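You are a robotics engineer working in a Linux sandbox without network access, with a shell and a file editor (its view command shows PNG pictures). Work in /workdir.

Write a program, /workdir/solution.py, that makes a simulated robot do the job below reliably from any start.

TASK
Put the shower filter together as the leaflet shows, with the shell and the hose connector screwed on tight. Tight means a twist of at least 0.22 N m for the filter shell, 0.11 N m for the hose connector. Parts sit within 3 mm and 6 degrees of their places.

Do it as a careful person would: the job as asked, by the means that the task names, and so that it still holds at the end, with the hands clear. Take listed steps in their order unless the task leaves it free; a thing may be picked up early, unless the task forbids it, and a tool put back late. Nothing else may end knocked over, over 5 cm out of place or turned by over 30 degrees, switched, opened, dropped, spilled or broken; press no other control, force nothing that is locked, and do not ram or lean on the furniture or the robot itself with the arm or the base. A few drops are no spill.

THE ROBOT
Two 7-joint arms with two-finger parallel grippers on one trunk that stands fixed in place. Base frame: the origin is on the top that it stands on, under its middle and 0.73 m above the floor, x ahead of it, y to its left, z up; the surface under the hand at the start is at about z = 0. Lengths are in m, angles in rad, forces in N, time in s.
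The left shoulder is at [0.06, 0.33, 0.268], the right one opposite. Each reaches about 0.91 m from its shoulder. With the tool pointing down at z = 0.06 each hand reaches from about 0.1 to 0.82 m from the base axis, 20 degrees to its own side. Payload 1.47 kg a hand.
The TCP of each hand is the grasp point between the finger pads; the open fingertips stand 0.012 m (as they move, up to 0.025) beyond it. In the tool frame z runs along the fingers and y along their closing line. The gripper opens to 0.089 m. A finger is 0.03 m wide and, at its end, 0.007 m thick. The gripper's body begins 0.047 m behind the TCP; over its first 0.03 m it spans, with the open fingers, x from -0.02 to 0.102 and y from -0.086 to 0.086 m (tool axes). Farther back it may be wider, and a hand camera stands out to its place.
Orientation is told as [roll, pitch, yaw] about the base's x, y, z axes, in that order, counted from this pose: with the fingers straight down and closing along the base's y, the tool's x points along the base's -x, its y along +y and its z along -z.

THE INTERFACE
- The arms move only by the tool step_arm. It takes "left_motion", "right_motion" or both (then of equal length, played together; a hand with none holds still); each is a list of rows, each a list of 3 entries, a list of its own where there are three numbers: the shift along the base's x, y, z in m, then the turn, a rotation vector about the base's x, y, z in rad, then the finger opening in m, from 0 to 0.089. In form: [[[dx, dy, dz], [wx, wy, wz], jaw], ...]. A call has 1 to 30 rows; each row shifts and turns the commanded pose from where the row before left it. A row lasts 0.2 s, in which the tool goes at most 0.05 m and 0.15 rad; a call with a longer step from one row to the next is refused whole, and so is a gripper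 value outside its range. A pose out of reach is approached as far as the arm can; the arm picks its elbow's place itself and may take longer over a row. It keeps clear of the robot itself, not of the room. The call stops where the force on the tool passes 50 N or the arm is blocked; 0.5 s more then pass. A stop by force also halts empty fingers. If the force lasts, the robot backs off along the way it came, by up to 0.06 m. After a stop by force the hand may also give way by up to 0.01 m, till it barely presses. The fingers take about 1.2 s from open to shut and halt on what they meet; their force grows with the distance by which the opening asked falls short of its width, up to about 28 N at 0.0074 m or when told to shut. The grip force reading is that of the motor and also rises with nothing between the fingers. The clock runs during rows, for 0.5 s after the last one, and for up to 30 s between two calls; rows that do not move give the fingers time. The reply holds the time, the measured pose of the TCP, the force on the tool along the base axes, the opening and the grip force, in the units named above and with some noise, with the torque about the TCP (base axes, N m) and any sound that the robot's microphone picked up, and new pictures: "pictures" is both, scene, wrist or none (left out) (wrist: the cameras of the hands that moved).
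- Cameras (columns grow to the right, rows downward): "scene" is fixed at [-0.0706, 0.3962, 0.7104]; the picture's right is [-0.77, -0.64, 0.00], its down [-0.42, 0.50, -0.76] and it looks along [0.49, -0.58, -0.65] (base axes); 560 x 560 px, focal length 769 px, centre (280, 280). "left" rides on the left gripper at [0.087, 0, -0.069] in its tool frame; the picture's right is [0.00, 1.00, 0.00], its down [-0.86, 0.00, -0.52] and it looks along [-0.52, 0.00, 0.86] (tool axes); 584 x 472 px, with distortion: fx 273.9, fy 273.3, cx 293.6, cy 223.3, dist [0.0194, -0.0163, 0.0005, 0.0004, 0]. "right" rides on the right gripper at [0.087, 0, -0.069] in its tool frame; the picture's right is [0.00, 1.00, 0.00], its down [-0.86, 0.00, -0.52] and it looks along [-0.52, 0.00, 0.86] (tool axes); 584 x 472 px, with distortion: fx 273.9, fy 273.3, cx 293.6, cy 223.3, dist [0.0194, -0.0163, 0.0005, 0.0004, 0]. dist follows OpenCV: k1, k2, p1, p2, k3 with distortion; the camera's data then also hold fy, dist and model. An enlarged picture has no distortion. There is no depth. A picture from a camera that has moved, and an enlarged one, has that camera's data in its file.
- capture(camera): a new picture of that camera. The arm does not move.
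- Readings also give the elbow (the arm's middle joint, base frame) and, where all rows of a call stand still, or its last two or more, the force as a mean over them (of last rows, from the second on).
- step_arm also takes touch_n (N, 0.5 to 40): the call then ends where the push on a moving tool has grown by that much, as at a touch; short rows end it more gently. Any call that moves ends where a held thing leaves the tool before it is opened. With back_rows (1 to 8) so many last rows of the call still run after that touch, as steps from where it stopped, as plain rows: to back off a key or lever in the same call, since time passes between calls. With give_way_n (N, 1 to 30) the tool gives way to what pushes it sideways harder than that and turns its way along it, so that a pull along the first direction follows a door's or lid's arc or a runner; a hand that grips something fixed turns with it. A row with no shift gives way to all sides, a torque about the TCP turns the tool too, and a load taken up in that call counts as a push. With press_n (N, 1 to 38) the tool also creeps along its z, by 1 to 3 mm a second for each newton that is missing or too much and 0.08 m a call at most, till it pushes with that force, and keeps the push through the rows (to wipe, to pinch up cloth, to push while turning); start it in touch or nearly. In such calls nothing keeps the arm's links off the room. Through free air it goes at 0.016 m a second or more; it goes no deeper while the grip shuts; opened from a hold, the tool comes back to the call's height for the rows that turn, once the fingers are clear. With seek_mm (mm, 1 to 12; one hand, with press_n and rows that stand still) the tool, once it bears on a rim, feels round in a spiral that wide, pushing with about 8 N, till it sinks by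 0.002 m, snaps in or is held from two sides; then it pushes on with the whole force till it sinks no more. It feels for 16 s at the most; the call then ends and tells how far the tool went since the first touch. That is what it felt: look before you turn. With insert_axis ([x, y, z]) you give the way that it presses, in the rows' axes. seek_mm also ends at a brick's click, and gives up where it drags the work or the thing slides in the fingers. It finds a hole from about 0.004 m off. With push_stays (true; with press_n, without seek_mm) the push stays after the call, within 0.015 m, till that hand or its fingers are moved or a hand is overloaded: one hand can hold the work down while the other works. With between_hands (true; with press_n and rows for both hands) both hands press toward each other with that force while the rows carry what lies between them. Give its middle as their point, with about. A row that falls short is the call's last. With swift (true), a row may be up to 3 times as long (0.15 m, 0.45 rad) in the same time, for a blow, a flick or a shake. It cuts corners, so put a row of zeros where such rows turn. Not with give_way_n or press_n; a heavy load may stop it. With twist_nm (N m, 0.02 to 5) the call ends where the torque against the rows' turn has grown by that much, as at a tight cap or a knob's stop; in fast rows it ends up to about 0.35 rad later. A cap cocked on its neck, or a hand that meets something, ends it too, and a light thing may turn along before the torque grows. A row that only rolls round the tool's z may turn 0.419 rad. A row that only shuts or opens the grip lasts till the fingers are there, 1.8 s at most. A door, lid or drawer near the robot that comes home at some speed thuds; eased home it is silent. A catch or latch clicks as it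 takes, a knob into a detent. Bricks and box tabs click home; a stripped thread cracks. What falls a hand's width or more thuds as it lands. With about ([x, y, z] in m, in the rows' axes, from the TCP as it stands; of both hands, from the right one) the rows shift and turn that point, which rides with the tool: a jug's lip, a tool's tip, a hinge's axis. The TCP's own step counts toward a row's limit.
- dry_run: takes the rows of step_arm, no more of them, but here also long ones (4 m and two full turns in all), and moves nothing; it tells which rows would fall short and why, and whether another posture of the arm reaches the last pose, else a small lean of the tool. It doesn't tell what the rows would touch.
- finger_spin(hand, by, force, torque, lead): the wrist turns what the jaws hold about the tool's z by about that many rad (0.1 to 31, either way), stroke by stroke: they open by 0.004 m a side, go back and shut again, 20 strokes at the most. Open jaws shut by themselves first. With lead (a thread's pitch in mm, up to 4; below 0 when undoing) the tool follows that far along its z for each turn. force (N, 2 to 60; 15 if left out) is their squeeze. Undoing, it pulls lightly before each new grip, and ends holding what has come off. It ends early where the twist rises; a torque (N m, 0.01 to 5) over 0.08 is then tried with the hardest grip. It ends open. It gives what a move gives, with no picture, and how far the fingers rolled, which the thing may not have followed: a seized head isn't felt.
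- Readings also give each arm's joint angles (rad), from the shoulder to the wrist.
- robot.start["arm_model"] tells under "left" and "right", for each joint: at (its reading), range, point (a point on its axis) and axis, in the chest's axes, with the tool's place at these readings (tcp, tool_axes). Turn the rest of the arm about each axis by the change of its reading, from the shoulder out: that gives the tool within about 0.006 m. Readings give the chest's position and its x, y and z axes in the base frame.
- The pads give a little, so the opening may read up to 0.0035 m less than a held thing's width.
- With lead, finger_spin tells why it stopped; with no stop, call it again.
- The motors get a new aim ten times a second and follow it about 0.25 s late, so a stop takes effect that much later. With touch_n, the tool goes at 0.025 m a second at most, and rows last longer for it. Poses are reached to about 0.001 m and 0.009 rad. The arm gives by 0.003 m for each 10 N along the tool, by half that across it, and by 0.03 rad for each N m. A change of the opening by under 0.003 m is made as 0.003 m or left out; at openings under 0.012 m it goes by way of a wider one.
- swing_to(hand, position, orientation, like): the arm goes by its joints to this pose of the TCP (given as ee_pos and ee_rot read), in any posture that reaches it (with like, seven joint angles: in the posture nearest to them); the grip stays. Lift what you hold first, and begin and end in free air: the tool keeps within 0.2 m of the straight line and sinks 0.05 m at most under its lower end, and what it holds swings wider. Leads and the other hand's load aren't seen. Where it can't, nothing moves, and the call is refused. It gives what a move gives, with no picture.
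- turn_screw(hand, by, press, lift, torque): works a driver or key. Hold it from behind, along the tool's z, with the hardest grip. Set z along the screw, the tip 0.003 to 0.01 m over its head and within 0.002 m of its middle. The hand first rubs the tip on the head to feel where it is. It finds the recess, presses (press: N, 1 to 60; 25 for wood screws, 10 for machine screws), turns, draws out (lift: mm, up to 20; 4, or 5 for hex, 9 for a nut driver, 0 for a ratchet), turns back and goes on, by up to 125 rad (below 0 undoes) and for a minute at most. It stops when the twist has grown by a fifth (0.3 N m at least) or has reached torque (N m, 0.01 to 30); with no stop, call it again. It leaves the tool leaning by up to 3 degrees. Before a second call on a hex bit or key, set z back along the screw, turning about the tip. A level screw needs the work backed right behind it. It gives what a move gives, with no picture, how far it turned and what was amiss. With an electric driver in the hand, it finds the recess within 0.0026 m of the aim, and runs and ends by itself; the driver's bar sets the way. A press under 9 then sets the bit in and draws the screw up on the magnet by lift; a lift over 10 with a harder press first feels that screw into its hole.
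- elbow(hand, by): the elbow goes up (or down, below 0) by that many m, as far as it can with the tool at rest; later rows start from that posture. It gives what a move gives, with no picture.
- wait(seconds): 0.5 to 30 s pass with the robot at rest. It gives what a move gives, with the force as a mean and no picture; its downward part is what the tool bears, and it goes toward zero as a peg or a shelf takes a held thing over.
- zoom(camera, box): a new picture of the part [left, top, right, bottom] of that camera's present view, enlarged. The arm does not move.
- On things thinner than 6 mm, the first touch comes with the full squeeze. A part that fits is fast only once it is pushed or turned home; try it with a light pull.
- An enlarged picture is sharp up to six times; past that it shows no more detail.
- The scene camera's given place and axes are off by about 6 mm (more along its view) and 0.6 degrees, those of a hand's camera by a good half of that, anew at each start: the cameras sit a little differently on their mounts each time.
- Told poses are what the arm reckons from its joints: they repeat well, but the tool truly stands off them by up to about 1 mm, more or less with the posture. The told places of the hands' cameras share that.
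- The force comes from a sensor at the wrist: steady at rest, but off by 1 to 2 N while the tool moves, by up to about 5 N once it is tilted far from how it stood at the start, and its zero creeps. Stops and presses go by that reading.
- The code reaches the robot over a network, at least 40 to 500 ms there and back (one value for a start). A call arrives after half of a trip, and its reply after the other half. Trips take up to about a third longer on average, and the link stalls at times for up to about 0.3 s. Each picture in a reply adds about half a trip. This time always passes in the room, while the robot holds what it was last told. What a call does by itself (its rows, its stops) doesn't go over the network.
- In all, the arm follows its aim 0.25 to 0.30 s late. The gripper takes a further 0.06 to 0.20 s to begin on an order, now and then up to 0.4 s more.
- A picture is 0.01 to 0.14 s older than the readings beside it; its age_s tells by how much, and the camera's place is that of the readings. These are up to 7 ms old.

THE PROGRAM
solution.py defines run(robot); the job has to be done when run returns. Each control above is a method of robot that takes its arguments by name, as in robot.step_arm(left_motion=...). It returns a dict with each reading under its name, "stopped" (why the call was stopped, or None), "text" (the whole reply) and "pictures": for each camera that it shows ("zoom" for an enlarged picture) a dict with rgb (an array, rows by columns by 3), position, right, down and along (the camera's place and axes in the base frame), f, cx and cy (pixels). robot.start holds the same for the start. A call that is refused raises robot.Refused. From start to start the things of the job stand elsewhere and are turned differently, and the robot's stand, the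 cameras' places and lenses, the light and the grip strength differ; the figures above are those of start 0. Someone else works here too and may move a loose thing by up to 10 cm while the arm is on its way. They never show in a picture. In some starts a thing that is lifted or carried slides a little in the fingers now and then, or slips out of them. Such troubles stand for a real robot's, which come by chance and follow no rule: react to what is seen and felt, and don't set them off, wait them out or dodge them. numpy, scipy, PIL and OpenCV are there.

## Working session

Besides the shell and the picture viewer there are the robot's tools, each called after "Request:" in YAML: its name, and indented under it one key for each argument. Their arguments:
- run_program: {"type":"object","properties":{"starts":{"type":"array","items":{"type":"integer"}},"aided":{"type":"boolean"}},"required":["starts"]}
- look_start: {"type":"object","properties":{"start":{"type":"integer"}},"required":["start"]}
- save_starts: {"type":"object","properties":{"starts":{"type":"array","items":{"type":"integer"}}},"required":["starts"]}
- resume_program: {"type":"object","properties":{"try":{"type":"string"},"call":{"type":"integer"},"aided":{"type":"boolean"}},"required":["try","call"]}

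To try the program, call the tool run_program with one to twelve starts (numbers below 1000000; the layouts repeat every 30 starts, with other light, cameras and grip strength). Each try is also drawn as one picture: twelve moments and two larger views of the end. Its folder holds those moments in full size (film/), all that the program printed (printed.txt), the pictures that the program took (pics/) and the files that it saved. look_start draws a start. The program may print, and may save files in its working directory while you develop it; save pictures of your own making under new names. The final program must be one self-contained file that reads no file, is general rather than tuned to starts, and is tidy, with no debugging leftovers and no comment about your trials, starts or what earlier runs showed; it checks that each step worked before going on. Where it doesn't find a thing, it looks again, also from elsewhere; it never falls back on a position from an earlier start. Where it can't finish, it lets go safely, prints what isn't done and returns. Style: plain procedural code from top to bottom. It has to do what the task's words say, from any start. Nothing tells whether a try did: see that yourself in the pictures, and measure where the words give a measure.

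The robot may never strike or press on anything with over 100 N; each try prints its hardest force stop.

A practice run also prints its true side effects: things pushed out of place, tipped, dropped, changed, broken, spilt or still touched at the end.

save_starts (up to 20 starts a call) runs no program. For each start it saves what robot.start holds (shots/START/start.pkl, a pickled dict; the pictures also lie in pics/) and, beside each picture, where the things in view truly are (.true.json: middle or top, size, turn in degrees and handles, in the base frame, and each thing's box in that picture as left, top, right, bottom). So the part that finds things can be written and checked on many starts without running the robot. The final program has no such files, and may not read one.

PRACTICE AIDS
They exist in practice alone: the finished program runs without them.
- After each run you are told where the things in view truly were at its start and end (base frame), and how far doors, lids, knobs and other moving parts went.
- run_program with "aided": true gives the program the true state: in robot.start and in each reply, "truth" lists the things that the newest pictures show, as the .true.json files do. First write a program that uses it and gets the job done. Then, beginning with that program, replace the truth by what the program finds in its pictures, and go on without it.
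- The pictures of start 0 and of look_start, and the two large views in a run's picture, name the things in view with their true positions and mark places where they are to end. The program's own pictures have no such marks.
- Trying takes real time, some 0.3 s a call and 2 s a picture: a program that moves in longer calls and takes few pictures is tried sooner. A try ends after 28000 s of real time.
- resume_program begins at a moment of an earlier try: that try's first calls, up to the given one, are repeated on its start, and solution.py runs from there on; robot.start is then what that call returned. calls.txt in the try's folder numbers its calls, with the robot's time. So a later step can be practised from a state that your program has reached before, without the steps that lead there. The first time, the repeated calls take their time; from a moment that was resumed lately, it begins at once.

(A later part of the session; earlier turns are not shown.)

```bash
cd /workdir && wc -l src/*.py && cat src/a_head.py && cat src/f_steps.py
```

```text
  208 src/a_head.py
  125 src/b_vision.py
  203 src/c_arm.py
  101 src/d_move.py
  320 src/e_find.py
  486 src/f_steps.py
 1443 total
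"""Assemble the shower filter: cup, strainer, cartridge, sealing ring, shell, hose connector."""
import contextlib
import itertools
from types import SimpleNamespace

import cv2
import numpy as np
from scipy import ndimage
from scipy.spatial.distance import cdist
from scipy.spatial.transform import Rotation

UP = np.array([0.0, 0.0, 1.0])
SIDE = {"left": 1, "right": -1}
OTHER = {"left": "right", "right": "left"}
TOOL_DOWN = np.diag([-1.0, 1.0, -1.0])
CAMERA_PLACE = np.array([0.087, 0, -0.069, 0])
CAMERA_TILT = np.array([[0.856, 0, 0.517, 0], [0, 1, 0, 0], [-0.517, 0, 0.856, 0], [0, 0, 0, 1]])
MAST = np.array([[[-0.12, -0.03, 0.08], [0.077, 0.03, 0.11]], [[-0.057, -0.057, 0], [0.057, 0.057, 0.09]],
                 [[-0.15, -0.03, 0], [0.025, 0.03, 1.2]]])
OPEN = 0.089
GIVE = 0.00038
STATIONS = [(0.41, 0.2, 0.42, 0.0), (0.34, 0.17, 0.36, 0.5), (0.42, 0.38, 0.38, 0.0), (0.33, 0.22, 0.4, -2.6)]
BOARD_HALF = np.array([0.14, 0.25])
BOARD_TOP = 0.01
RAILS = np.array([-0.055, -0.125, 0.0]), np.array([0.04, 0.022, 0.017])
LEAFLET = np.array([0.193, 0.42, 0.265])

# Every part is a body of revolution. Its half section is a list of corners in mm:
# (radius, height, whether the corner shows as an edge, colour of the face up to the next corner).
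# A pose is (middle of the foot, unit axis).
SECTIONS = {
    "cup": [(0, 0, 0, ""), (21.5, 0, 0, ""), (21.5, 13, 1, "white"), (29.8, 20.2, 1, "white"),
            (29.8, 25.6, 1, "blue"), (29.8, 37.4, 1, "white"), (29.8, 39.8, 1, "white"), (26.2, 39.8, 0, "white"),
            (26.2, 55.8, 1, "white"), (23.4, 55.8, 1, "white"), (23.4, 24, 0, "white"), (0, 24, 0, "")],
    "strainer": [(0, 0, 0, "blue"), (22.85, 0.4, 1, "blue"), (22.85, 7.4, 1, "blue"), (21, 8.2, 1, "white"),
                 (11.5, 8.3, 1, "blue"), (5.9, 8.3, 0, "blue"), (6, 48.8, 1, "blue"), (0, 50, 0, "")],
    "cartridge": [(6.6, 0.4, 1, "green"), (22.3, 0.4, 1, "green"), (22.3, 5.6, 1, "cream"), (22.3, 52.3, 1, "green"),
                  (22.3, 57.2, 1, "green"), (6.6, 57.2, 1, "")],
    "ring": [(26.6, 0.3, 1, "red"), (29.8, 0.3, 1, "red"), (29.8, 5.8, 1, "red"), (26.6, 5.8, 1, "red")],
    "shell": [(0, 52, 0, "white"), (26.5, 45, 0, "white"), (26.5, 0, 1, "white"), (29.8, 0, 1, "white"),
              (29.8, 47.5, 1, "white"), (10.1, 59.3, 1, ""), (10.1, 68.8, 1, ""), (0, 68.8, 0, "")],
    "connector": [(0, 14, 0, ""), (10.8, 14, 0, "steel"), (10.8, 0, 1, ""), (14.7, 0, 1, "steel"),
                  (14.7, 14.5, 1, "steel"), (10, 21.2, 1, ""), (8.6, 21.2, 0, "steel"), (8.6, 34, 1, "steel"),
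                  (5, 35, 1, "steel"), (0, 35, 0, "")],
}
ORDER = ["strainer", "cartridge", "ring", "shell", "connector"]
SYMMETRIC = ["cartridge", "ring"]
STAGES = ["cup"] + [f"cup with {name}" for name in ORDER]
SEAT = {"cup": 0.0, "strainer": 0.024, "cartridge": 0.032, "ring": 0.04, "shell": 0.046, "connector": 0.1025}
ENTERED = {"strainer": 0.052, "cartridge": 0.052, "ring": 0.1, "shell": 0.06, "connector": 0.112}
LOWERED = {"strainer": 0.02, "cartridge": 0.028, "ring": 0.0905, "shell": 0.051, "connector": 0.103}

TIGHT = {"shell": 0.22, "connector": 0.11}
TWIST = {"shell": 0.38, "connector": 0.22}
STIFFNESS = 7.0
LONG_STROKE, SHORT_STROKE = 4.2, 0.4
HOLD_BEARINGS = [-1.7, -1.57, -1.85, -1.35]
SITE = np.array([[0.2, -0.2], [0.33, 0.06]])
HOVER = 0.07
MOST_SETBACKS = 6

# Height, radius, main colour and its height, tilt when lying, and the grasp: width, height, depth behind the fingertips.
SIZES = {
    "cup": (0.056, 0.03, "white", 0.036, 1.6, 0.059, 0.034, 0.011),
    "strainer": (0.05, 0.023, "blue", 0.015, 1.95, 0.012, 0.042, 0.008),
    "cartridge": (0.058, 0.0225, "green", 0.05, 1.57, 0.044, 0.042, 0.011),
    "ring": (0.006, 0.03, "red", 0.003, 1.57, 0.035, 0.0026, 0.0),
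    "shell": (0.069, 0.03, "white", 0.036, 1.57, 0.059, 0.036, 0.012),
    "connector": (0.035, 0.015, "steel", 0.017, 1.9, 0.03, 0.01, 0.007),
    "cup with strainer": (0.074, 0.03, "white", 0.036, 1.6, 0.059, 0.034, 0.011),
    "cup with cartridge": (0.09, 0.03, "green", 0.087, 1.65, 0.059, 0.036, 0.008),
    "cup with ring": (0.09, 0.03, "green", 0.087, 1.6, 0.059, 0.036, 0.008),
    "cup with shell": (0.115, 0.03, "white", 0.075, 1.57, 0.059, 0.08, 0.012),
    "cup with connector": (0.1375, 0.03, "white", 0.075, 1.57, 0.059, 0.089, 0.009),
}
HEIGHT, RADIUS, MAIN_COLOUR, COLOUR_HEIGHT, LYING_TILT, WIDTH, GRASP_HEIGHT, GRASP_DEPTH = (
    dict(zip(SIZES, column)) for column in zip(*SIZES.values()))

# Doubts about a pose: sideways, up (for a camera, along its view) and in its turn.
FREE, RESTING, LEVEL, MOUNT = (0.004, 0.003, 0.15), (0.004, 0.0005, 0.15), (0.004, 1e-6, 1e-6), (0.003, 0.006, 0.006)
SEEN, CLEAR = 0.25, 0.42
FIELDS = {}

# Each colour is a stretch in the plane (log red/green, log blue/green): its two ends and its width.
COLOURS = {
    "blue": ((-0.22, 0.2), (-0.74, 0.55), 0.08), "teal": ((-0.28, -0.03), (-0.5, 0.0), 0.06),
    "green": ((-0.29, -0.22), (-0.63, -0.39), 0.07), "white": ((-0.03, -0.01), (0.03, -0.07), 0.055),
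    "wood": ((0.12, -0.23), (0.4, -0.52), 0.055), "yellow": ((0.04, -0.52), (0.22, -1.2), 0.06),
    "red": ((0.5, -0.12), (1.3, -0.27), 0.12), "cream": ((-0.04, -0.12), (0.15, -0.3), 0.07),
    "steel": ((-0.08, -0.03), (0.03, -0.07), 0.07),
}


class Setback(Exception):
    """A step did not work and has to be tried anew."""


# ---------------------------------------------------------------- geometry

def unit(v):
    return np.asarray(v, float) / (np.linalg.norm(v, axis=-1, keepdims=True) + 1e-12)


def turn(vector):
    return cv2.Rodrigues(np.array(vector, float))[0]


def turn_vector(rot):
    return Rotation.from_matrix(rot).as_rotvec()


def frame(z, x):
    """Axes (as columns) with this z and an x as near as can be to the given one."""
    z = unit(z)
    x = np.asarray(x, float) + [1e-7, 2e-7, 0]
    x = unit(x - z * (x @ z))
    return np.stack([x, np.cross(z, x), z], 1)


def direction(bearing, tilt=np.pi / 2):
    return np.array([np.cos(bearing) * np.sin(tilt), np.sin(bearing) * np.sin(tilt), np.cos(tilt)])


def angle(a, b):
    return float(np.arccos(np.clip(np.dot(a, b), -1, 1)))


def middle(name, pose):
    return pose[0] + pose[1] * HEIGHT[name] / 2


def sections(name):
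    """The half sections (corners in m, edge flags, colours) of a part or of the cup with the parts fitted so far."""
    seats = {name: 0} if name in SECTIONS else {part: SEAT[part] for part in ["cup"] + ORDER[:STAGES.index(name)]}
    columns = [(seat, *zip(*SECTIONS[part])) for part, seat in seats.items()]
    return [(np.column_stack([r, z]) / 1000 + [0, seat], np.array(edge, bool), tint) for seat, r, z, edge, tint in columns]


def part_distance(name, pose, points):
    """Signed distance of points from a part's surface."""
    if name not in FIELDS:
        solid = np.zeros((1400, 800), np.uint8)
        for (corners, _, _), side in itertools.product(sections(name), (1, -1)):
            cv2.fillPoly(solid, [np.round(corners * [side, 1] * 8000 + [400, 120]).astype(np.int32)], 1)
        FIELDS[name] = (ndimage.distance_transform_edt(1 - solid) - ndimage.distance_transform_edt(solid)) / 8000
    offset = points - pose[0]
    z = offset @ pose[1]
    r = np.sqrt(np.maximum(np.einsum("...i,...i", offset, offset) - z * z, 0))
    zc, rc = np.clip(z, -0.014, 0.159), np.minimum(r, 0.049)
    near = FIELDS[name][(zc * 8000 + 120.5).astype(int), (rc * 8000 + 400.5).astype(int)]
    far = np.hypot(np.maximum(r - RADIUS[name], 0), z - np.clip(z, 0, HEIGHT[name]))
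    return np.where(far > 0.01, np.maximum(near, far), near)


def circles(corners, spacing):
    """Points about `spacing` apart on circles (radius, height), their tangents and their circle's index."""
    counts = np.maximum(4, (2 * np.pi * corners[:, 0] / spacing).astype(int))
    index = np.repeat(np.arange(len(corners)), counts)
    phi = np.concatenate([np.arange(n) * 2 * np.pi / n for n in counts])
    r, z = corners[index].T
    return np.stack([r * np.cos(phi), r * np.sin(phi), z], 1), np.stack([-np.sin(phi), np.cos(phi), 0 * z], 1), index


def surface(name, pose, spacing):
    """Points spread over a part's faces, with the colour and the outward normal of each."""
    rings, colours, slopes = [], [], []
    for corners, _, tints in sections(name):
        for a, b, tint in zip(corners, np.roll(corners, -1, 0), tints):
            n = max(1, round(np.linalg.norm(b - a) / spacing))
            rings += [a + (b - a) * (i + 0.5) / n for i in range(n)]
            colours += [tint] * n
            slopes += [unit(b - a)] * n
    points, tangents, index = circles(np.array(rings), spacing)
    dr, dz = np.array(slopes)[index].T[..., None]
    axes = frame(pose[1], [1, 0, 0])
    return pose[0] + points @ axes.T, np.array(colours)[index], (np.cross(tangents, UP) * dz - UP * dr) @ axes.T


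def outline(name, pose, eye, spacing):
    """Points and tangents of a part's edges and of its silhouette as seen from `eye`."""
    axes = frame(pose[1], eye - pose[0])
    ex, _, ez = (eye - pose[0]) @ axes
    lines = []
    for corners, edges, _ in sections(name):
        lines.append(circles(corners[edges], spacing)[:2])
        for a, b in zip(corners, np.roll(corners, -1, 0)):
            dr, dz = b - a
            cos = (dz * a[0] + dr * (ez - a[1])) / (dz * ex + 1e-12)
            if dz > 0.002 and abs(cos) < 1 and a[0] > 0:
                n = max(1, round(np.hypot(dr, dz) / spacing))
                r, z = (a + np.outer((np.arange(n) + 0.5) / n, b - a)).T
                for sin in np.sqrt(1 - cos * cos) * np.array([1, -1]):
                    lines.append((np.stack([r * cos, r * sin, z], 1), np.tile(unit([dr * cos, dr * sin, dz]), (n, 1))))
    points, tangents = (np.concatenate(column) for column in zip(*lines))
    return pose[0] + points @ axes.T, tangents @ axes.T


def rest_height(name, axis):
    """How high a part's middle is over a level top that it rests on."""
    r, z = np.vstack([section[0] for section in sections(name)]).T
    return -((z - HEIGHT[name] / 2) * axis[2] - r * np.hypot(*axis[:2])).min()


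def fingertip(jaw):
    """How far the fingertips stand beyond the TCP at this opening."""
    return float(np.interp(jaw, [0, 0.02, 0.044, 0.054, 0.07, 0.089], [0.0248, 0.025, 0.0232, 0.0218, 0.0185, 0.012]))


# ---------------------------------------------------------------- taking and setting down

def cup_of(job):
    return job.parts[STAGES[job.stage]]


def carried(job, hand):
    """The pose in the room of what a hand holds."""
    position, rot = tool_of(job, hand)
    foot, axis = job.held[hand][1]
    return position + rot @ foot, rot @ axis


def note_hold(job, hand, name, pose):
    position, rot = tool_of(job, hand)
    job.held[hand] = name, ((pose[0] - position) @ rot, pose[1] @ rot)


def tool_for(job, hand, pose, bearing):
    """The tool pose that brings the held part to a pose, with the closing line across `bearing`."""
    foot, axis = job.held[hand][1]
    rot = frame(pose[1], direction(bearing - np.pi / 2)) @ frame(axis, [0, 1, 0]).T
    return pose[0] - rot @ foot, rot


def backed(tool, by):
    return shifted(tool, -by * tool[1][:, 2])


def turn_between(a, b):
    return float(np.linalg.norm(turn_vector(a[1] @ b[1].T)))


def loose_jaw(name):
    """The opening at which the fingers pass a part; the ring is taken from within."""
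    return 0.02 if name == "ring" else WIDTH[name] + 0.014


def grasp(name, pose, bearing, lean=0.0, corner=0):
    """The tool pose that grips a part across its axis, in the pads' middle or, with `corner` 1 or -1, at their edge."""
    across = direction(bearing - np.pi / 2)
    rot = frame(-pose[1], np.cross(across, -pose[1])) @ turn([0, lean, 0])
    depth = min(GRASP_DEPTH[name], 0.005) if corner else GRASP_DEPTH[name]
    point = pose[0] + pose[1] * (GRASP_HEIGHT[name] - 0.003 * abs(corner))
    return point - rot @ [0.009 * corner, 0, fingertip(WIDTH[name]) - depth], rot


def free_grasps(job, hand, name, loyalty):
    """Ways to a grasp of a part that touch nothing else, straight ones first; `loyalty` favours the present turn."""
    pose, ranked = job.parts[name], []
    lying = abs(pose[1][2]) < 0.7
    bearings = np.arctan2(pose[1][1], pose[1][0]) + np.arange(0, 2 * np.pi, np.pi if lying else np.pi / 12)
    balls = hand_balls(loose_jaw(name))
    sizes = [0.0] if name == "ring" else np.arange(0, 2.5, 0.15)
    for size in sizes:
        for bearing, lean, corner in itertools.product(bearings, {size, -size}, (0, 1, -1) if size else [0]):
            tool = grasp(name, pose, bearing, lean, corner)
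            centres = np.array([backed(tool, by)[0] + balls[:, :3] @ tool[1].T for by in np.linspace(0, HOVER, 6)])
            room = min(clearance(job, centres, balls[:, 3], [name]).min(), 0.016)
            if room > 0.001 and (part_distance(name, pose, centres) - balls[:, 3]).min() > 0:
                merit = 25 * room - size - 0.3 * abs(corner) - 0.35 * (lean > 0) + 0.3 * (lean == 0)
                ranked.append((merit - loyalty * turn_between(tool, job.aim[hand]), [backed(tool, HOVER), tool]))
        ranked.sort(key=lambda entry: entry[0])
        while ranked and (ranked[-1][0] > 0.2 - size or size == sizes[-1]):
            yield ranked.pop()[1]


def reach_first(job, hand, choices):
    """Travel to the first of several runs of tool poses that the arm can make, and give that run."""
    for tools in itertools.islice(choices, 120):
        if travel(job, hand, tools):
            return tools
    raise Setback(f"the {hand} hand finds no free way to its work")


def close_on(job, hand, name, tool):
    """Feel the way to a grasp and grip the part."""
    if move(job, hand, tool, 0.005, touch_n=4):
        raise Setback(f"the fingers met something on their way to the {name}")
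    if name == "ring":
        for jaw in np.linspace(0.026, WIDTH[name], 3):
            grip(job, hand, jaw)
    elif abs(grip(job, hand, 0) - WIDTH[name]) > 0.004:
        raise Setback(f"the fingers did not close on the {name}")


def hand_for(job, point):
    """The hand that is better placed for a point; now and then the left one gets its turn at the middle."""
    return "left" if point[1] > (-0.15 if job.setbacks % 3 == 2 else 0.15) else "right"


def take(job, name):
    """Lift a part, and give the hand that has it."""
    hand = hand_for(job, job.parts[name][0])
    park(job, OTHER[hand])
    if not job.mount[hand].any():
        calibrate(job, hand)
    grip(job, hand, loose_jaw(name))
    reach_first(job, hand, free_grasps(job, hand, name, 0.03))
    examine(job, hand, name)
    examine_neighbours(job, hand, name)
    _, tool = reach_first(job, hand, free_grasps(job, hand, name, 0.1))
    close_on(job, hand, name, tool)
    note_hold(job, hand, name, job.parts.pop(name))
    if step(job, hand, UP * 0.05, rows=7):
        raise Setback(f"the {name} did not come up with the hand")
< truncated lines 323-371 >
...a part; for the cup it is below 0 where the work cannot be done."""
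    gap = room_distance(job, foot + np.outer([0.005, 0.03, 0.06], UP), [name]).min() - RADIUS[name]
    merit = min(gap - 0.022, 0.04, board_margin(job, foot) - 0.04)
    if name in STAGES:
        room = max(site_room(job, foot, [name] + ORDER[:-1]).values())
        return min(merit, -3 * box_distance(foot[:2], *SITE), room - 0.01)
    return merit - 0.03 * np.linalg.norm(foot - [0.3, 0, 0])


def regrip_merit(job, name, pose):
    """How well a lying part can be taken anew, by a hand that leans in over its top from its own side."""
    tool = grasp(name, pose, np.arctan2(pose[1][1], pose[1][0]) + np.pi, 1.1 - LYING_TILT[name])
    room = min(hand_clearance(job, backed(tool, by), loose_jaw(name)) for by in (0.02, HOVER))
    return 40 * min(room, 0.016) + SIDE[hand_for(job, pose[0])] * pose[1][1]


def set_down(job, hand):
    """Stand the held part on a free spot of the board, or lay it there if this grip cannot stand it up."""
    name, ranked = job.held[hand][0], []
    grid = itertools.product(np.arange(-0.09, 0.1, 0.015), np.arange(-0.2, 0.21, 0.02), [BOARD_TOP])
    spots = sorted(job.board[0] + np.array(list(grid)) @ job.board[1].T, key=lambda spot: -site_merit(job, name, spot))
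    for size in (0, 0.2, 0.4, 0.55, LYING_TILT[name]):
        for i, tilt, bearing in itertools.product((0, 4, 12), {size, -size}, np.arange(12) * np.pi / 6):
            axis = direction(bearing, tilt)
            pose = spots[i] + UP * rest_height(name, axis) - axis * HEIGHT[name] / 2, axis
            tool = tool_for(job, hand, pose, bearing)
            room = min(hand_clearance(job, backed(tool, by), loose_jaw(name)) for by in (0, 0.03))
            if room > 0.001:
                merit = 25 * min(room, 0.016) - 5 * size - 0.03 * i - 0.1 * turn_between(tool, job.aim[hand])
                ranked.append((merit + (regrip_merit(job, name, pose) if size > 1 else 0), tool))
    ranked.sort(key=lambda entry: -entry[0])
    _, tool = reach_first(job, hand, [[shifted(tool, UP * 0.05), tool] for _, tool in ranked])
    sink = np.clip(hand_clearance(job, tool, WIDTH[name]) / 2 - 0.0005, 0, 0.003)
    move(job, hand, shifted(tool, -UP * sink), 0.002, touch_n=2.5)
    release(job, hand)


def set_cup(job):
    """See to it that the cup stands where both hands can work on it."""
    name = STAGES[job.stage]
    for _ in range(4):
        foot, axis = cup_of(job)
        if angle(axis, UP) < 0.4 and site_merit(job, name, foot * [1, 1, 0] + UP * BOARD_TOP) > 0:
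            return
        hand = take(job, name)
        set_down(job, hand)
        examine(job, hand, name)
    raise Setback("the cup does not stand where it can be worked on")


def fetch(job, name):
    """Get a part into a hand along the fingers, standing it up first if need be, and give that hand."""
    for _ in range(4):
        hand = take(job, name)
        if angle(job.held[hand][1][1], -UP) < 0.12:
            return hand
        set_down(job, hand)
        examine(job, hand, name)
    raise Setback(f"the {name} cannot be gripped straight")


# ---------------------------------------------------------------- fitting

def bearing_of(tool):
    """The side on which a tool that points downward has its camera, or the way in which a lying one points."""
    return np.arctan2(tool[1][1, 1], tool[1][0, 1]) + np.pi / 2


def bearings_near(job, hand):
    """Bearings all round, the nearest to the hand's present one first."""
    return bearing_of(job.aim[hand]) + np.array([0, 1, -1, 2, -2, 3, -3, 4]) * np.pi / 4


def turned(tool, by):
    """The poses on a tool's way as it screws down by this angle."""
    return [(tool[0], turn(-UP * by * share) @ tool[1]) for share in (0, 0.5, 1)]


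def entered(job, name, pose):
    """Whether a part has found its way into or onto the cup, and only has to go down."""
    offset = pose[0] - cup_of(job)[0]
    return np.hypot(*offset[:2]) < 0.009 and 0.015 < offset[2] < ENTERED[name]


def put_on(job, hand, name):
    """Lower the held part onto the cup, start its thread if it has one, and let go."""
    def way(bearing):
        foot = cup_of(job)[0]
        top = HEIGHT[STAGES[job.stage]]
        over, low = (tool_for(job, hand, (foot + UP * z, UP), bearing) for z in (top + 0.02, LOWERED[name]))
        return [shifted(over, direction(bearing) * -0.05), over, *turned(low, LONG_STROKE * (name in TWIST))]

    bearings = [bearing for bearing in bearings_near(job, hand)
                if hand_clearance(job, way(bearing)[2], loose_jaw(name), STAGES) > 0.005]
    reach_first(job, hand, map(way, bearings))
    check_hold(job, hand)
    examine(job, hand, STAGES[job.stage])
    if not stands(cup_of(job)) or angle(job.held[hand][1][1], -UP) > 0.2:
        raise Setback(f"the {name} cannot be set straight on the cup")
    _, over, low, *_ = way(bearing_of(job.aim[hand]))
    if move(job, hand, over, 0.01):
        raise Setback(f"the {name} did not arrive over the cup")
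    if not move(job, hand, low, 0.002, touch_n=2.5):
        examine(job, hand, STAGES[job.stage])
    for spiral in (3, 4, 6):
        if (carried(job, hand)[0] - cup_of(job)[0])[2] > ENTERED[name] and name != "ring":
            step(job, hand, rows=3, press_n=10, seek_mm=spiral, insert_axis=[0, 0, -1])
    if not entered(job, name, carried(job, hand)):
        raise Setback(f"the {name} does not go onto the cup")
    if name in TWIST:
        to_axis = carried(job, hand)[0] - tool_of(job, hand)[0]
        step(job, hand, spin=-UP * LONG_STROKE, rows=30, press_n=5, twist_nm=0.08, insert_axis=[0, 0, -1],
             about=to_axis.tolist())
    release(job, hand)


def come_over(job, name, bearings, stroke=0.0):
    """Bring the right hand over the part on the cup, with room to turn by `stroke`, and give its bearing."""
    foot = cup_of(job)[0]
    top = max(HEIGHT[STAGES[job.stage]], (job.parts[name][0] - foot)[2] + HEIGHT[name])
    reach_first(job, "right", [[tool_down(foot + UP * (top + 0.05), bearing),
                                *turned(tool_down(foot + UP * (top - 0.02), bearing), stroke)] for bearing in bearings])
    return bearing_of(job.aim["right"])


def above_seat(job, name):
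    """Look at the part on the cup, and tell how far its highest side is above its place."""
    if name not in TWIST:
        examine(job, "right", STAGES[job.stage])
    examine(job, "right", name)
    foot, axis = job.parts[name]
    if not on_cup(job, name):
        raise Setback(f"the {name} is not on the cup")
    if name in TWIST:
        job.parts[STAGES[job.stage]] = np.array([*foot[:2], cup_of(job)[0][2]]), UP
    return (foot - cup_of(job)[0])[2] + RADIUS[name] * np.hypot(*axis[:2]) - SEAT[name]


def press_on(job, name, jaw, force, level):
    """Press on the part on the cup with the fingertips, and tell how far over a level of the cup they end."""
    foot, bearing = cup_of(job)[0], bearing_of(job.aim["right"])
    top = middle(name, job.parts[name])[2] + rest_height(name, -job.parts[name][1]) - foot[2]
    near, deep = (tool_down(foot + UP * (z + fingertip(jaw)), bearing) for z in (max(top, 0.056) + 0.005, level - 0.004))
    move(job, "right", tool_down([*foot[:2], max(job.aim["right"][0][2], near[0][2])], bearing))
    grip(job, "right", jaw)
    if not move(job, "right", near, 0.005, touch_n=3):
        move(job, "right", deep, 0.001, touch_n=4)
    step(job, "right", rows=10, press_n=force)
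    return tool_of(job, "right")[0][2] - fingertip(jaw) - foot[2] - level


def press_home(job, name):
    """Push the strainer or the cartridge down onto its seat."""
    come_over(job, name, bearings_near(job, "right"))
    above_seat(job, name)
    for force in (12, 24, 38):
        if press_on(job, name, 0.02 * (name == "cartridge"), force, SEAT[name] + HEIGHT[name]) < 0.0015:
            return
    raise Setback(f"the {name} does not go down onto its seat")


def seat_ring(job):
    """Push the ring over the cup's rim, one finger on its high side, and down the neck onto the shoulder."""
    come_over(job, "ring", bearings_near(job, "right"))
    for force in (6, 9, 12, 15):
        if above_seat(job, "ring") < 0.0025:
            return
        x, y = job.parts["ring"][1][:2]
        across = np.arctan2(y, x) + np.array([0.5, -0.5]) * np.pi
        come_over(job, "ring", sorted(across, key=lambda bearing: -np.cos(bearing - bearing_of(job.aim["right"]))))
        if press_on(job, "ring", 0.05, force, HEIGHT["cup"]) < 0.003:
            press_on(job, "ring", 0.055, 4, SEAT["ring"] + HEIGHT["ring"])
        withdraw(job, "right")
    raise Setback("the ring does not go down onto the shoulder")


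def grip_on_cup(job, name):
    tool = grasp(name, (job.parts[name][0], UP), bearing_of(job.aim["right"]))
    grip(job, "right", loose_jaw(name))
    move(job, "right", shifted(tool, UP * (job.aim["right"][0] - tool[0])))
    close_on(job, "right", name, tool)


def turn_back(job, name, bearing):
    """Open the right hand, turn it back to a bearing and grip again."""
    back = (bearing - bearing_of(job.aim["right"]) + 0.5) % (2 * np.pi) - 0.5
    grip(job, "right", loose_jaw(name))
    step(job, "right", spin=UP * back, rows=1 + int(abs(back) / 0.148))
    close_on(job, "right", name, grasp(name, job.parts[name], bearing))


def run_down(job, name):
    """Turn a part down its thread in long strokes till it sinks no more; the cup's own friction holds against that."""
    bearing = come_over(job, name, bearings_near(job, "right"), LONG_STROKE)
    left = above_seat(job, name)
    grip_on_cup(job, name)
    for _ in range(10):
        before = tool_of(job, "right")[0]
        step(job, "right", spin=-UP * LONG_STROKE, rows=30, press_n=4, twist_nm=0.09)
        sunk = (before - tool_of(job, "right")[0])[2]
        left -= sunk
        if sunk < 0.0004 and left < 0.004:
            break
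        if sunk < 0.0002 and not job.reply["stopped"]:
            step(job, "right", rows=3, press_n=8, seek_mm=4)
            job.parts[name] = job.parts[name][0] + (tool_of(job, "right")[0] - before) * [1, 1, 0], UP
        job.parts[name] = job.parts[name][0] - UP * sunk, UP
        turn_back(job, name, bearing)
    grip(job, "right", loose_jaw(name))
    withdraw(job, "right")
    if above_seat(job, name) > 0.0035:
        raise Setback(f"the {name} does not run down its thread")


def hold_cup(job, name):
    foot = cup_of(job)[0]
    rooms = site_room(job, foot, STAGES + [name])
    bearings = sorted(rooms, key=lambda bearing: -min(rooms[bearing], 0.012))
    park(job, "right")
    grip(job, "left", OPEN)
    _, near, hold = reach_first(job, "left", [holder(foot, bearing) for bearing in bearings if rooms[bearing] > 0])
    if move(job, "left", near, 0.005, touch_n=4):
        raise Setback("the left hand met something on its way to the cup")
    close_on(job, "left", "cup", hold)


def tighten(job, name):
    """With the cup in the left hand, turn the part on in small steps till the twist stays well over what is asked."""
    away = bearing_of(job.aim["left"])
    bearing = come_over(job, name, away + SHORT_STROKE * np.array([0.5, 1, 0, 1.5, -0.5]), SHORT_STROKE)
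    above_seat(job, name)
    zero = reading(job, "right", "moment")[2]
    grip_on_cup(job, name)
    twists, reached = [0.0, 0.0], 0.0
    while reached < TWIST[name] and len(twists) < 70:
        if turn_between(tool_down(UP, bearing), job.aim["right"]) > SHORT_STROKE - 0.04:
            turn_back(job, name, bearing)
        missing = TWIST[name] - max(twists[-1], 0)
        step(job, "right", spin=-UP * (missing > 0) * (0.012 + missing / STIFFNESS))
        twists.append(reading(job, "right", "moment")[2] - zero)
        reached = max(reached, np.median(twists[-3:]))
    grip(job, "right", loose_jaw(name))
    if reached < 1.25 * TIGHT[name]:
        raise Setback(f"the {name} does not get tight")
    print(f"The {name} is tightened with {reached:.2f} N m.")


def add_part(job, name):
    """Fit the next part; it may already be on the cup from an earlier attempt."""
    if not on_cup(job, name):
        set_cup(job)
    if not entered(job, name, job.parts[name]):
        put_on(job, fetch(job, name), name)
    park(job, "left")
    if name in TWIST:
        run_down(job, name)
        hold_cup(job, name)
        tighten(job, name)
    elif name == "ring":
        seat_ring(job)
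    else:
        press_home(job, name)
    del job.parts[name]
    job.parts[STAGES[job.stage + 1]] = job.parts.pop(STAGES[job.stage])
    job.stage, job.setbacks = job.stage + 1, 0
    withdraw(job, "right")
    if name in TWIST:
        park(job, "right")
        grip(job, "left", OPEN)
        withdraw(job, "left")


# ---------------------------------------------------------------- the job

def new_job(robot):
    start, unseen = robot.start, (np.array([9.0, 0, 0]), np.eye(3))
    job = SimpleNamespace(robot=robot, reply=start, stage=0, setbacks=0, done=False, parts={}, boxes={}, board=unseen,
                          leaflet=unseen, held=dict.fromkeys(SIDE), jaw=dict.fromkeys(SIDE, OPEN),
                          arm={hand: load_arm(start, hand) for hand in SIDE}, mount={hand: np.zeros(6) for hand in SIDE})
    job.aim = {hand: tool_of(job, hand) for hand in SIDE}
    return job


def let_go(job):
    """Put down what the hands carry, open them and draw them back, the upper one first."""
    for hand in sorted(SIDE, key=lambda hand: -tool_of(job, hand)[0][2]):
        width = reading(job, hand, "gripper_width")
        if job.held[hand] and width > 0.005:
            step(job, hand, UP * max(0.0, 0.2 - job.aim[hand][0][2]), rows=15)
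            set_down(job, hand)
        else:
            job.held[hand] = None
            grip(job, hand, min(width + 0.014, OPEN) if job.jaw[hand] == 0 else job.jaw[hand])
            withdraw(job, hand)


def work(job):
    """Fit all that is not yet fitted; when a step keeps going wrong, the cameras are calibrated anew."""
    if job.setbacks % 5 == 4:
        job.mount = {hand: np.zeros(6) for hand in SIDE}
    survey(job)
    if not job.mount["right"].any():
        calibrate(job, "right")
    for name in ORDER[job.stage:]:
        if name not in job.parts:
            survey(job)
        add_part(job, name)
    survey(job)
    if angle(cup_of(job)[1], UP) > 0.4:
        set_cup(job)
    job.done = True


def run(robot):
    job = new_job(robot)
    while not job.done and job.setbacks < MOST_SETBACKS:
        try:
            let_go(job)
            work(job)
        except (Setback, robot.Refused) as setback:
            job.setbacks += 1
            print(f"Trying again: {setback}.")
    try:
        let_go(job)
        for hand in SIDE:
            park(job, hand)
    except (Setback, robot.Refused) as setback:
        print(f"The hands are not back at the sides: {setback}.")
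    if job.stage < len(ORDER):
        print("Not fitted:", ", ".join(ORDER[job.stage:]))
    else:
        print("The filter is put together.")
```

```bash
cd /workdir && cat src/e_find.py
```

```text
# ---------------------------------------------------------------- finding things

def likeness(view, colour):
    """0 to 1 for each pixel: how much it is of this colour."""
    if colour not in view:
        smooth = cv2.GaussianBlur(view["log"], (0, 0), 0.8)
        a, b, width = (np.array(value, np.float32) for value in COLOURS[colour])
        offset = smooth[..., [0, 2]] - smooth[..., 1:2] - a
        offset -= np.clip(offset @ (b - a) / ((b - a) @ (b - a)), 0, 1)[..., None] * (b - a)
        view[colour] = 1 / (1 + ((offset ** 2).sum(-1) / (1.7 * width) ** 2) ** 2)
    return view[colour]


def edge_maps(view, slack):
    """Edge clearness for eight directions, spread by `slack` pixels."""
    if ("edges", 0) not in view:
        gx, gy = gradients(view)
        view["edges", 0] = np.array([edge_strength(gx, gy, np.float32(np.cos(a)), np.float32(np.sin(a)), 0.05)
                                     for a in np.arange(8) * np.pi / 8])
    if ("edges", slack) not in view:
        disc = cv2.getStructuringElement(cv2.MORPH_ELLIPSE, (2 * slack + 1,) * 2)
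        view["edges", slack] = np.array([cv2.dilate(cv2.blur(m, (3, 3)), disc) for m in view["edges", 0]])
    return view["edges", slack]


def rate(name, pose, views, others, shifts=np.zeros((1, 3)), slack=0.0):
    """0 to 1 for each shift of a pose: how well the part's edges and colours agree with the pictures."""
    points, colours, outward = surface(name, pose, 0.004)
    colours[(colours == "steel") & (outward[:, 2] < 0.45)] = ""  # these faces mirror the table
    centre, sums = middle(name, pose), {}
    for view in views:
        if not in_picture(view, centre, -20):
            continue
        moved = (project(view, centre + shifts) - project(view, centre))[:, None] + 0.5
        _, pixels, normals = seen_edges(name, pose, view, others, 0.003)
        u, v = np.clip(pixels + moved, 0, view["size"] - 1).astype(int).transpose(2, 0, 1)
        ways = np.round(np.arctan2(normals[:, 1], normals[:, 0]) * 8 / np.pi).astype(int) % 8
        sums.setdefault("edge", []).append(edge_maps(view, round(slack * scale_at(view, centre)))[ways, v, u])
        seen = ((unit(camera(view)[0] - points) * outward).sum(1) > 0.3) & (colours != "")
        seen[seen] = visible(view, points[seen], {**others, name: pose})
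        for colour in set(colours[seen]):
            pixels = project(view, points[seen & (colours == colour)])
            u, v = np.clip(pixels + moved, 0, view["size"] - 1).astype(int).transpose(2, 0, 1)
            sums.setdefault(colour, []).append(likeness(view, colour)[v, u])
    if len(sums) < 2:
        return np.zeros(len(shifts))
    edges, tints = np.hstack(sums.pop("edge")), [np.hstack(values) for values in sums.values()]
    weights = [min(tint.shape[1], 30) for tint in tints]
    tint = np.exp(np.average([np.log(tint.mean(1) + 0.01) for tint in tints], 0, weights))
    likely = 0.6 if pose[1][2] < -0.6 and name not in SYMMETRIC else 1.0
    return edges.sum(1) / (edges.shape[1] + 8) * tint * likely


def support(job, points):
    """The height of the table, the board or its rails under points."""
    at, axes, half = job.boxes["rails"]
    return np.where(np.all((abs((points - at) @ axes) < half * 0.8)[..., :2], axis=-1), half[2], ground(job, points))


def resting_poses(job, name, spot):
    """The ways in which a part may rest with its middle over a spot."""
    symmetric = name in SYMMETRIC
    axes = [UP] + [direction(a, 0.35) for a in np.arange(6) * np.pi / 3] + ([] if symmetric else [-UP])
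    axes += [direction(a, LYING_TILT[name]) for a in np.arange(10 if symmetric else 20) * np.pi / 10]
    axes += [direction(a, 2.6) for a in np.arange(8) * np.pi / 4] if name == "shell" else []
    spot = np.array([spot[0], spot[1], support(job, spot)])
    return [(spot + UP * rest_height(name, axis) - axis * HEIGHT[name] / 2, axis) for axis in axes]


def search(name, poses, views, others, reach, loose=FREE):
    """The best rating and pose to be had from these poses, shifted by up to `reach`; the first wins a near tie."""
    grid = np.arange(-round(reach / 0.003), round(reach / 0.003) + 1) * 0.003
    shifts = np.array(list(itertools.product(grid, grid, [0])))
    ratings = np.array([rate(name, pose, views, others, shifts, 0.0018) for pose in poses])
    fits = [(0.0, 0.0, poses[0])]
    for i in {0, *np.argsort(-ratings.max(1))[:4]}:
        if ratings[i].max() > max(0.6 * ratings.max(), 0.03):
            pose = poses[i][0] + shifts[ratings[i].argmax()], poses[i][1]
            near = [view for view in views if in_picture(view, middle(name, pose), -20)]
            pose = fit(name, pose, near, others, loose)
            rating = rate(name, pose, near, others)[0]
            fits.append((rating * (1.1 if i == 0 else 1.0), rating, pose))
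    return max(fits, key=lambda entry: entry[0])[1:]


def plan_view(views, points, colour, hidden=None):
    """How much a grid of points is of a colour, as a mean over the pictures that show them."""
    total, count = np.zeros(points.shape[:2], np.float32), np.full(points.shape[:2], 1e-3, np.float32)
    for view in views:
        seen = visible(view, points.reshape(-1, 3), {}).reshape(total.shape)
        image = likeness(view, colour).copy()
        for body in hidden or []:
            hull = cv2.convexHull(np.clip(project(view, body), -2e4, 2e4).astype(np.int32))
            cv2.fillConvexPoly(image, hull, 0)
            cv2.polylines(image, [hull], True, 0, 7)
        total += seen * sample(image, project(view, points))
        count += seen
    return total / count


def table_grid(height):
    x, y = np.mgrid[0.06:0.66:0.003, -0.72:0.72:0.003]
    return np.stack([x, y, np.full_like(x, height)], -1)


def patch(views, colour, height):
    """Middle, axes and half size of the largest patch of a colour; its y axis runs along its length."""
    points = table_grid(height)
    labels, count = ndimage.label(ndimage.binary_opening(plan_view(views, points, colour) > 0.4, iterations=2))
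    if not count:
        return None
    largest = labels == 1 + np.bincount(labels.ravel())[1:].argmax()
    centre, size, degrees = cv2.minAreaRect(points[largest][:, :2].astype(np.float32))
    yaw = (np.radians(degrees + 90 * (size[0] > size[1])) + np.pi / 2) % np.pi - np.pi / 2
    return np.array([*centre, 0]), turn(UP * yaw), np.array([min(size) / 2, max(size) / 2, height])


def find_leaflet(views):
    """The middle of the leaflet's foot and its axes: where a white strip of its width begins."""
    points = table_grid(0.0)
    white, best = plan_view(views, points, "white"), (-1.0, None)
    pivot = np.array(white.shape[::-1]) / 2
    for degrees in range(-25, 26):
        warp = cv2.getRotationMatrix2D(pivot, degrees, 1)
        strips = cv2.blur(cv2.warpAffine(white, warp, white.shape[::-1]), (round(LEAFLET[1] / 0.003), 5))
        rise = strips[5:] - strips[:-5]
        row, column = np.unravel_index(rise.argmax(), rise.shape)
        j, i = cv2.invertAffineTransform(warp) @ [column, row + 2.5, 1]
        place = points[0, 0] + 0.003 * np.array([i, j, 0]), turn(-UP * np.radians(degrees))
        best = max(best, (rise.max(), place), key=lambda entry: entry[0])
    return best[1] if best[0] > 0.25 else None


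def find_furniture(job, views):
    board, cloth, leaflet = patch(views, "teal", BOARD_TOP), patch(views, "yellow", 0.015), find_leaflet(views)
    if board is None or leaflet is None or abs(board[2][:2] - BOARD_HALF).max() > 0.025:
        return False
    job.board, job.leaflet = board[:2], leaflet
    job.boxes["rails"] = board[0] + board[1] @ RAILS[0], board[1], RAILS[1]
    if cloth is not None and cloth[2][1] > 0.03:
        job.boxes["cloth"] = cloth[0], cloth[1], cloth[2] + [0.005, 0.005, 0.035]
    return True


def likely_spots(job, name, views, others):
    """Where the part's main colour shows, other than on things that are accounted for."""
    points = table_grid(0.007 + COLOUR_HEIGHT[name])
    face = np.array([[x, y * LEAFLET[1], z] for x, z in ((0, 0), (0.15, LEAFLET[2])) for y in (-0.51, 0.51)])
    hidden = [job.leaflet[0] + face @ job.leaflet[1].T] + [surface(*body, 0.008)[0] for body in others.items()]
    heat = cv2.GaussianBlur(plan_view(views, points, MAIN_COLOUR[name], hidden), (0, 0), RADIUS[name] * 0.75 / 0.003)
    wood = ndimage.binary_opening(plan_view(views, points, "wood") > 0.4, iterations=3) | (ground(job, points) > 0)
    table = cv2.fillConvexPoly(np.zeros(wood.shape, np.uint8), cv2.convexHull(cv2.findNonZero(np.uint8(wood))), 1)
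    free = ndimage.binary_erosion(table, iterations=5)
    free &= np.minimum(box_distance(points, *MAST[1]), leaflet_distance(job, points) + 0.01) > 0.015
    for arm in job.arm.values():
        free &= np.linalg.norm((points - arm.point[0])[..., :2], axis=-1) > 0.1
    peaks = free & (heat == ndimage.maximum_filter(heat, 11)) & (heat > 0.02)
    return points[peaks][np.argsort(-heat[peaks])[:6]]


def nearest_view(views, point):
    return min(views, key=lambda view: np.linalg.norm(camera(view)[0] - point) - in_picture(view, point, 45))


def guesses_on_table(job, name, views, others):
    """Rating, pose and name for each place on the table where a part may be."""
    for spot in likely_spots(job, name, views, others):
        view = nearest_view(views, spot)
        poses = [along_ray(view, (spot - axis * COLOUR_HEIGHT[name], axis), foot[2])
                 for foot, axis in resting_poses(job, name, spot)]
        rating, pose = search(name, poses, [view], others, 0.027, RESTING)
        low = support(job, middle(name, pose)) + rest_height(name, pose[1]) - pose[1][2] * HEIGHT[name] / 2
        yield rating, along_ray(view, pose, low), name


def find_parts(job, views, found):
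    """Add to `found` the parts that the pictures show; of two that claim one place, the likelier gets it."""
    cup, loose, ratings = STAGES[job.stage], ORDER[job.stage:], dict.fromkeys(found, 1.0)
    for group in (STAGES[job.stage:job.stage + 2] + ["cartridge", "shell"], ["ring", "strainer", "connector"]):
        names = [name for name in group if (cup not in found if name in STAGES else name in loose and name not in found)]
        guesses = [guess for name in names for guess in guesses_on_table(job, name, views, found)]
        for rating, pose, name in sorted(guesses, key=lambda guess: -guess[0]):
            apart = all(np.hypot(*(middle(name, pose) - middle(*body))[:2]) > 0.03 for body in found.items())
            name = cup if name in STAGES else name
            if rating > SEEN and apart and name not in found:
                found[name], ratings[name] = pose, rating
    if loose and cup in found:
        name, foot = loose[0], found[cup][0]
        others = {other: pose for other, pose in found.items() if other != name}
        rating, pose = search(name, poses_on_cup(name, foot), [nearest_view(views, foot)], others, 0.009, RESTING)
        if rating > ratings.get(name, SEEN):
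            found[name] = pose


def along_ray(view, pose, height):
    """A pose slid along the line of sight till its foot is at this height."""
    ray = pose[0] - camera(view)[0]
    return pose[0] + ray * (height - pose[0][2]) / ray[2], pose[1]


def poses_on_cup(name, foot):
    """The ways in which a part may sit on the cup: home, too high or cocked."""
    axes = [UP] + [direction(a, 0.27) for a in np.arange(8) * np.pi / 4]
    return [(foot + UP * (SEAT[name] + HEIGHT[name] / 2 + high) - axis * HEIGHT[name] / 2, axis)
            for high in (0, 0.009, 0.02, 0.032, 0.048) for axis in (axes if high else [UP])]


def survey(job):
    """Look over the table with both hands, from other places if need be, and find all that is not yet fitted."""
    wanted, found = [STAGES[job.stage]] + ORDER[job.stage:], {}
    for x, y, z, bearing in STATIONS + job.setbacks % 3 * np.array([-0.015, 0.025, -0.015, 0.1]):
        hands = sorted(SIDE, key=lambda hand: SIDE[hand] * tool_of(job, hand)[0][1])
        hands = [hand for hand in hands if travel(job, hand, [tool_down([x, SIDE[hand] * y, z], SIDE[hand] * bearing)])]
        views = []
        for hand in hands:
            grip(job, hand, OPEN)
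            views += [zoom(job, hand, box) for box in ([0, 0, 330, 280], [254, 0, 584, 280])]
        if not views or not (job.boxes or find_furniture(job, views)):
            continue
        find_parts(job, views, found)
        job.parts.update(found)
        if len(found) == len(wanted):
            break
    job.parts = found
    for name in wanted[:2]:
        if name not in found:
            raise Setback(f"the {name} is not to be seen")


def besides(job, name):
    """All other parts, held or not."""
    held = {job.held[hand][0]: carried(job, hand) for hand in SIDE if job.held[hand]}
    return {other: pose for other, pose in {**job.parts, **held}.items() if other != name}


def stands(pose):
    return angle(pose[1], UP) < 0.06 and pose[0][2] < 0.022


def on_cup(job, name):
    foot, axis = job.parts.get(STAGES[job.stage], (UP, -UP))
    near = np.hypot(*(middle(name, job.parts[name]) - foot)[:2]) < 0.015
    return near and angle(axis, UP) < 0.4 and [name] == ORDER[job.stage:][:1]


def refine(job, name, poses, views, reach):
    """Rating and pose of a part near known poses; a standing part is put level on what it stands on."""
    rating, pose = search(name, poses, views, besides(job, name), reach)
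    if name in SYMMETRIC and pose[1][2] < 0:
        pose = pose[0] + pose[1] * HEIGHT[name], -pose[1]
    if stands(pose):
        tops = support(job, pose[0] + 0.008 * np.array([direction(a) for a in np.arange(6)]))
        pose = along_ray(views[0], (pose[0], UP), tops[abs(tops - pose[0][2]).argmin()])
        pose = fit(name, pose, views, besides(job, name), LEVEL)[0], UP
    return rating, pose


def examine(job, hand, name):
    """Measure a part from where the hand is, with a second look from beside if it does not stand plainly."""
    centre = middle(name, job.parts[name])
    views = [look(job, hand, centre, 0.07)]
    fitted = on_cup(job, name)
    poses = poses_on_cup(name, cup_of(job)[0]) if fitted else resting_poses(job, name, centre)
    rating, pose = refine(job, name, [poses[0], job.parts[name]], views, 0.015)
    if rating < CLEAR or not stands(pose):
        here = job.aim[hand]
        asides = [shifted(here, here[1][:, 1] * side + UP * 0.02) for side in (0.06, -0.06)]
        aside = max(asides, key=lambda tool: hand_clearance(job, tool, job.jaw[hand]))
        if hand_clearance(job, aside, job.jaw[hand]) > 0.01 and not job.held[hand]:
            move(job, hand, aside)
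            views.append(look(job, hand, centre, 0.07))
            move(job, hand, here)
        rating, pose = refine(job, name, [pose] + poses, views, 0.009 if fitted else 0.027)
    if rating < SEEN:
        raise Setback(f"the {name} is not where it was seen")
    job.parts[name] = pose


def examine_neighbours(job, hand, name):
    near = [other for other, pose in besides(job, name).items() if np.linalg.norm(pose[0] - job.parts[name][0]) < 0.14]
    views = [zoom(job, hand, [60, 0, 524, 380])] if near else []
    for other in near:
        rating, pose = refine(job, other, [job.parts[other]], views, 0.015)
        if rating > CLEAR and stands(pose):
            job.parts[other] = pose


def calibrate(job, hand):
    """Find how a hand's camera sits on its mount, from looks at one standing part from all round."""
    def fitness(name):
        foot, axis = job.parts[name]
        doubts = [angle(axis, UP) > 0.15, abs(board_margin(job, foot)) < 0.02, foot[2] > 0.025]
        return sum(doubts) + (name in ("ring", "connector")) / 2 + np.linalg.norm(foot - [0.27, SIDE[hand] * 0.1, 0])

    name = min(job.parts, key=fitness)
    foot, views, poses = job.parts[name][0], [], []
    park(job, OTHER[hand])
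    for bearing, ahead, aside, high in ((-1.3, 0, 0, 0.24), (-0.4, 0.04, 0.06, 0.15), (0.6, -0.03, -0.05, 0.16),
                                        (1.6, 0.03, 0, 0.14), (2.7, 0, 0.04, 0.2), (2.9, 0, -0.04, 0.14)):
        tool = tool_down(foot + UP * high, -SIDE[hand] * bearing)
        if travel(job, hand, [shifted(tool, tool[1] @ [ahead, aside, 0])]):
            view = look(job, hand, middle(name, job.parts[name]), 0.06)
            rating, pose = refine(job, name, [(foot, UP), job.parts[name]], [view], 0.018)
            if rating < SEEN:
                raise Setback(f"the {name} is not where it was seen")
            views.append(view)
            poses.append(pose)
    if len(views) < 3:
        raise Setback(f"the {hand} hand cannot look round the {name}")
    pose = np.mean([pose[0] for pose in poses], 0), unit(np.mean([pose[1] for pose in poses], 0))
    if angle(pose[1], UP) < 0.08:
        pose = np.array([*pose[0][:2], support(job, pose[0])]), UP
    reaches = 0.004, 0.004, 0.003, 0.002, 0.0015, 0.001, 0.0007, 0.0005, 0.0005
    pose = fit(name, pose, views, besides(job, name), LEVEL if stands(pose) else FREE, job.mount[hand], reaches)
    if min(rate(name, pose, [view], besides(job, name), slack=0.0007)[0] for view in views) < SEEN:
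        job.mount[hand][:] = 0
        raise Setback(f"the looks at the {name} do not agree")
    job.parts[name] = pose
```

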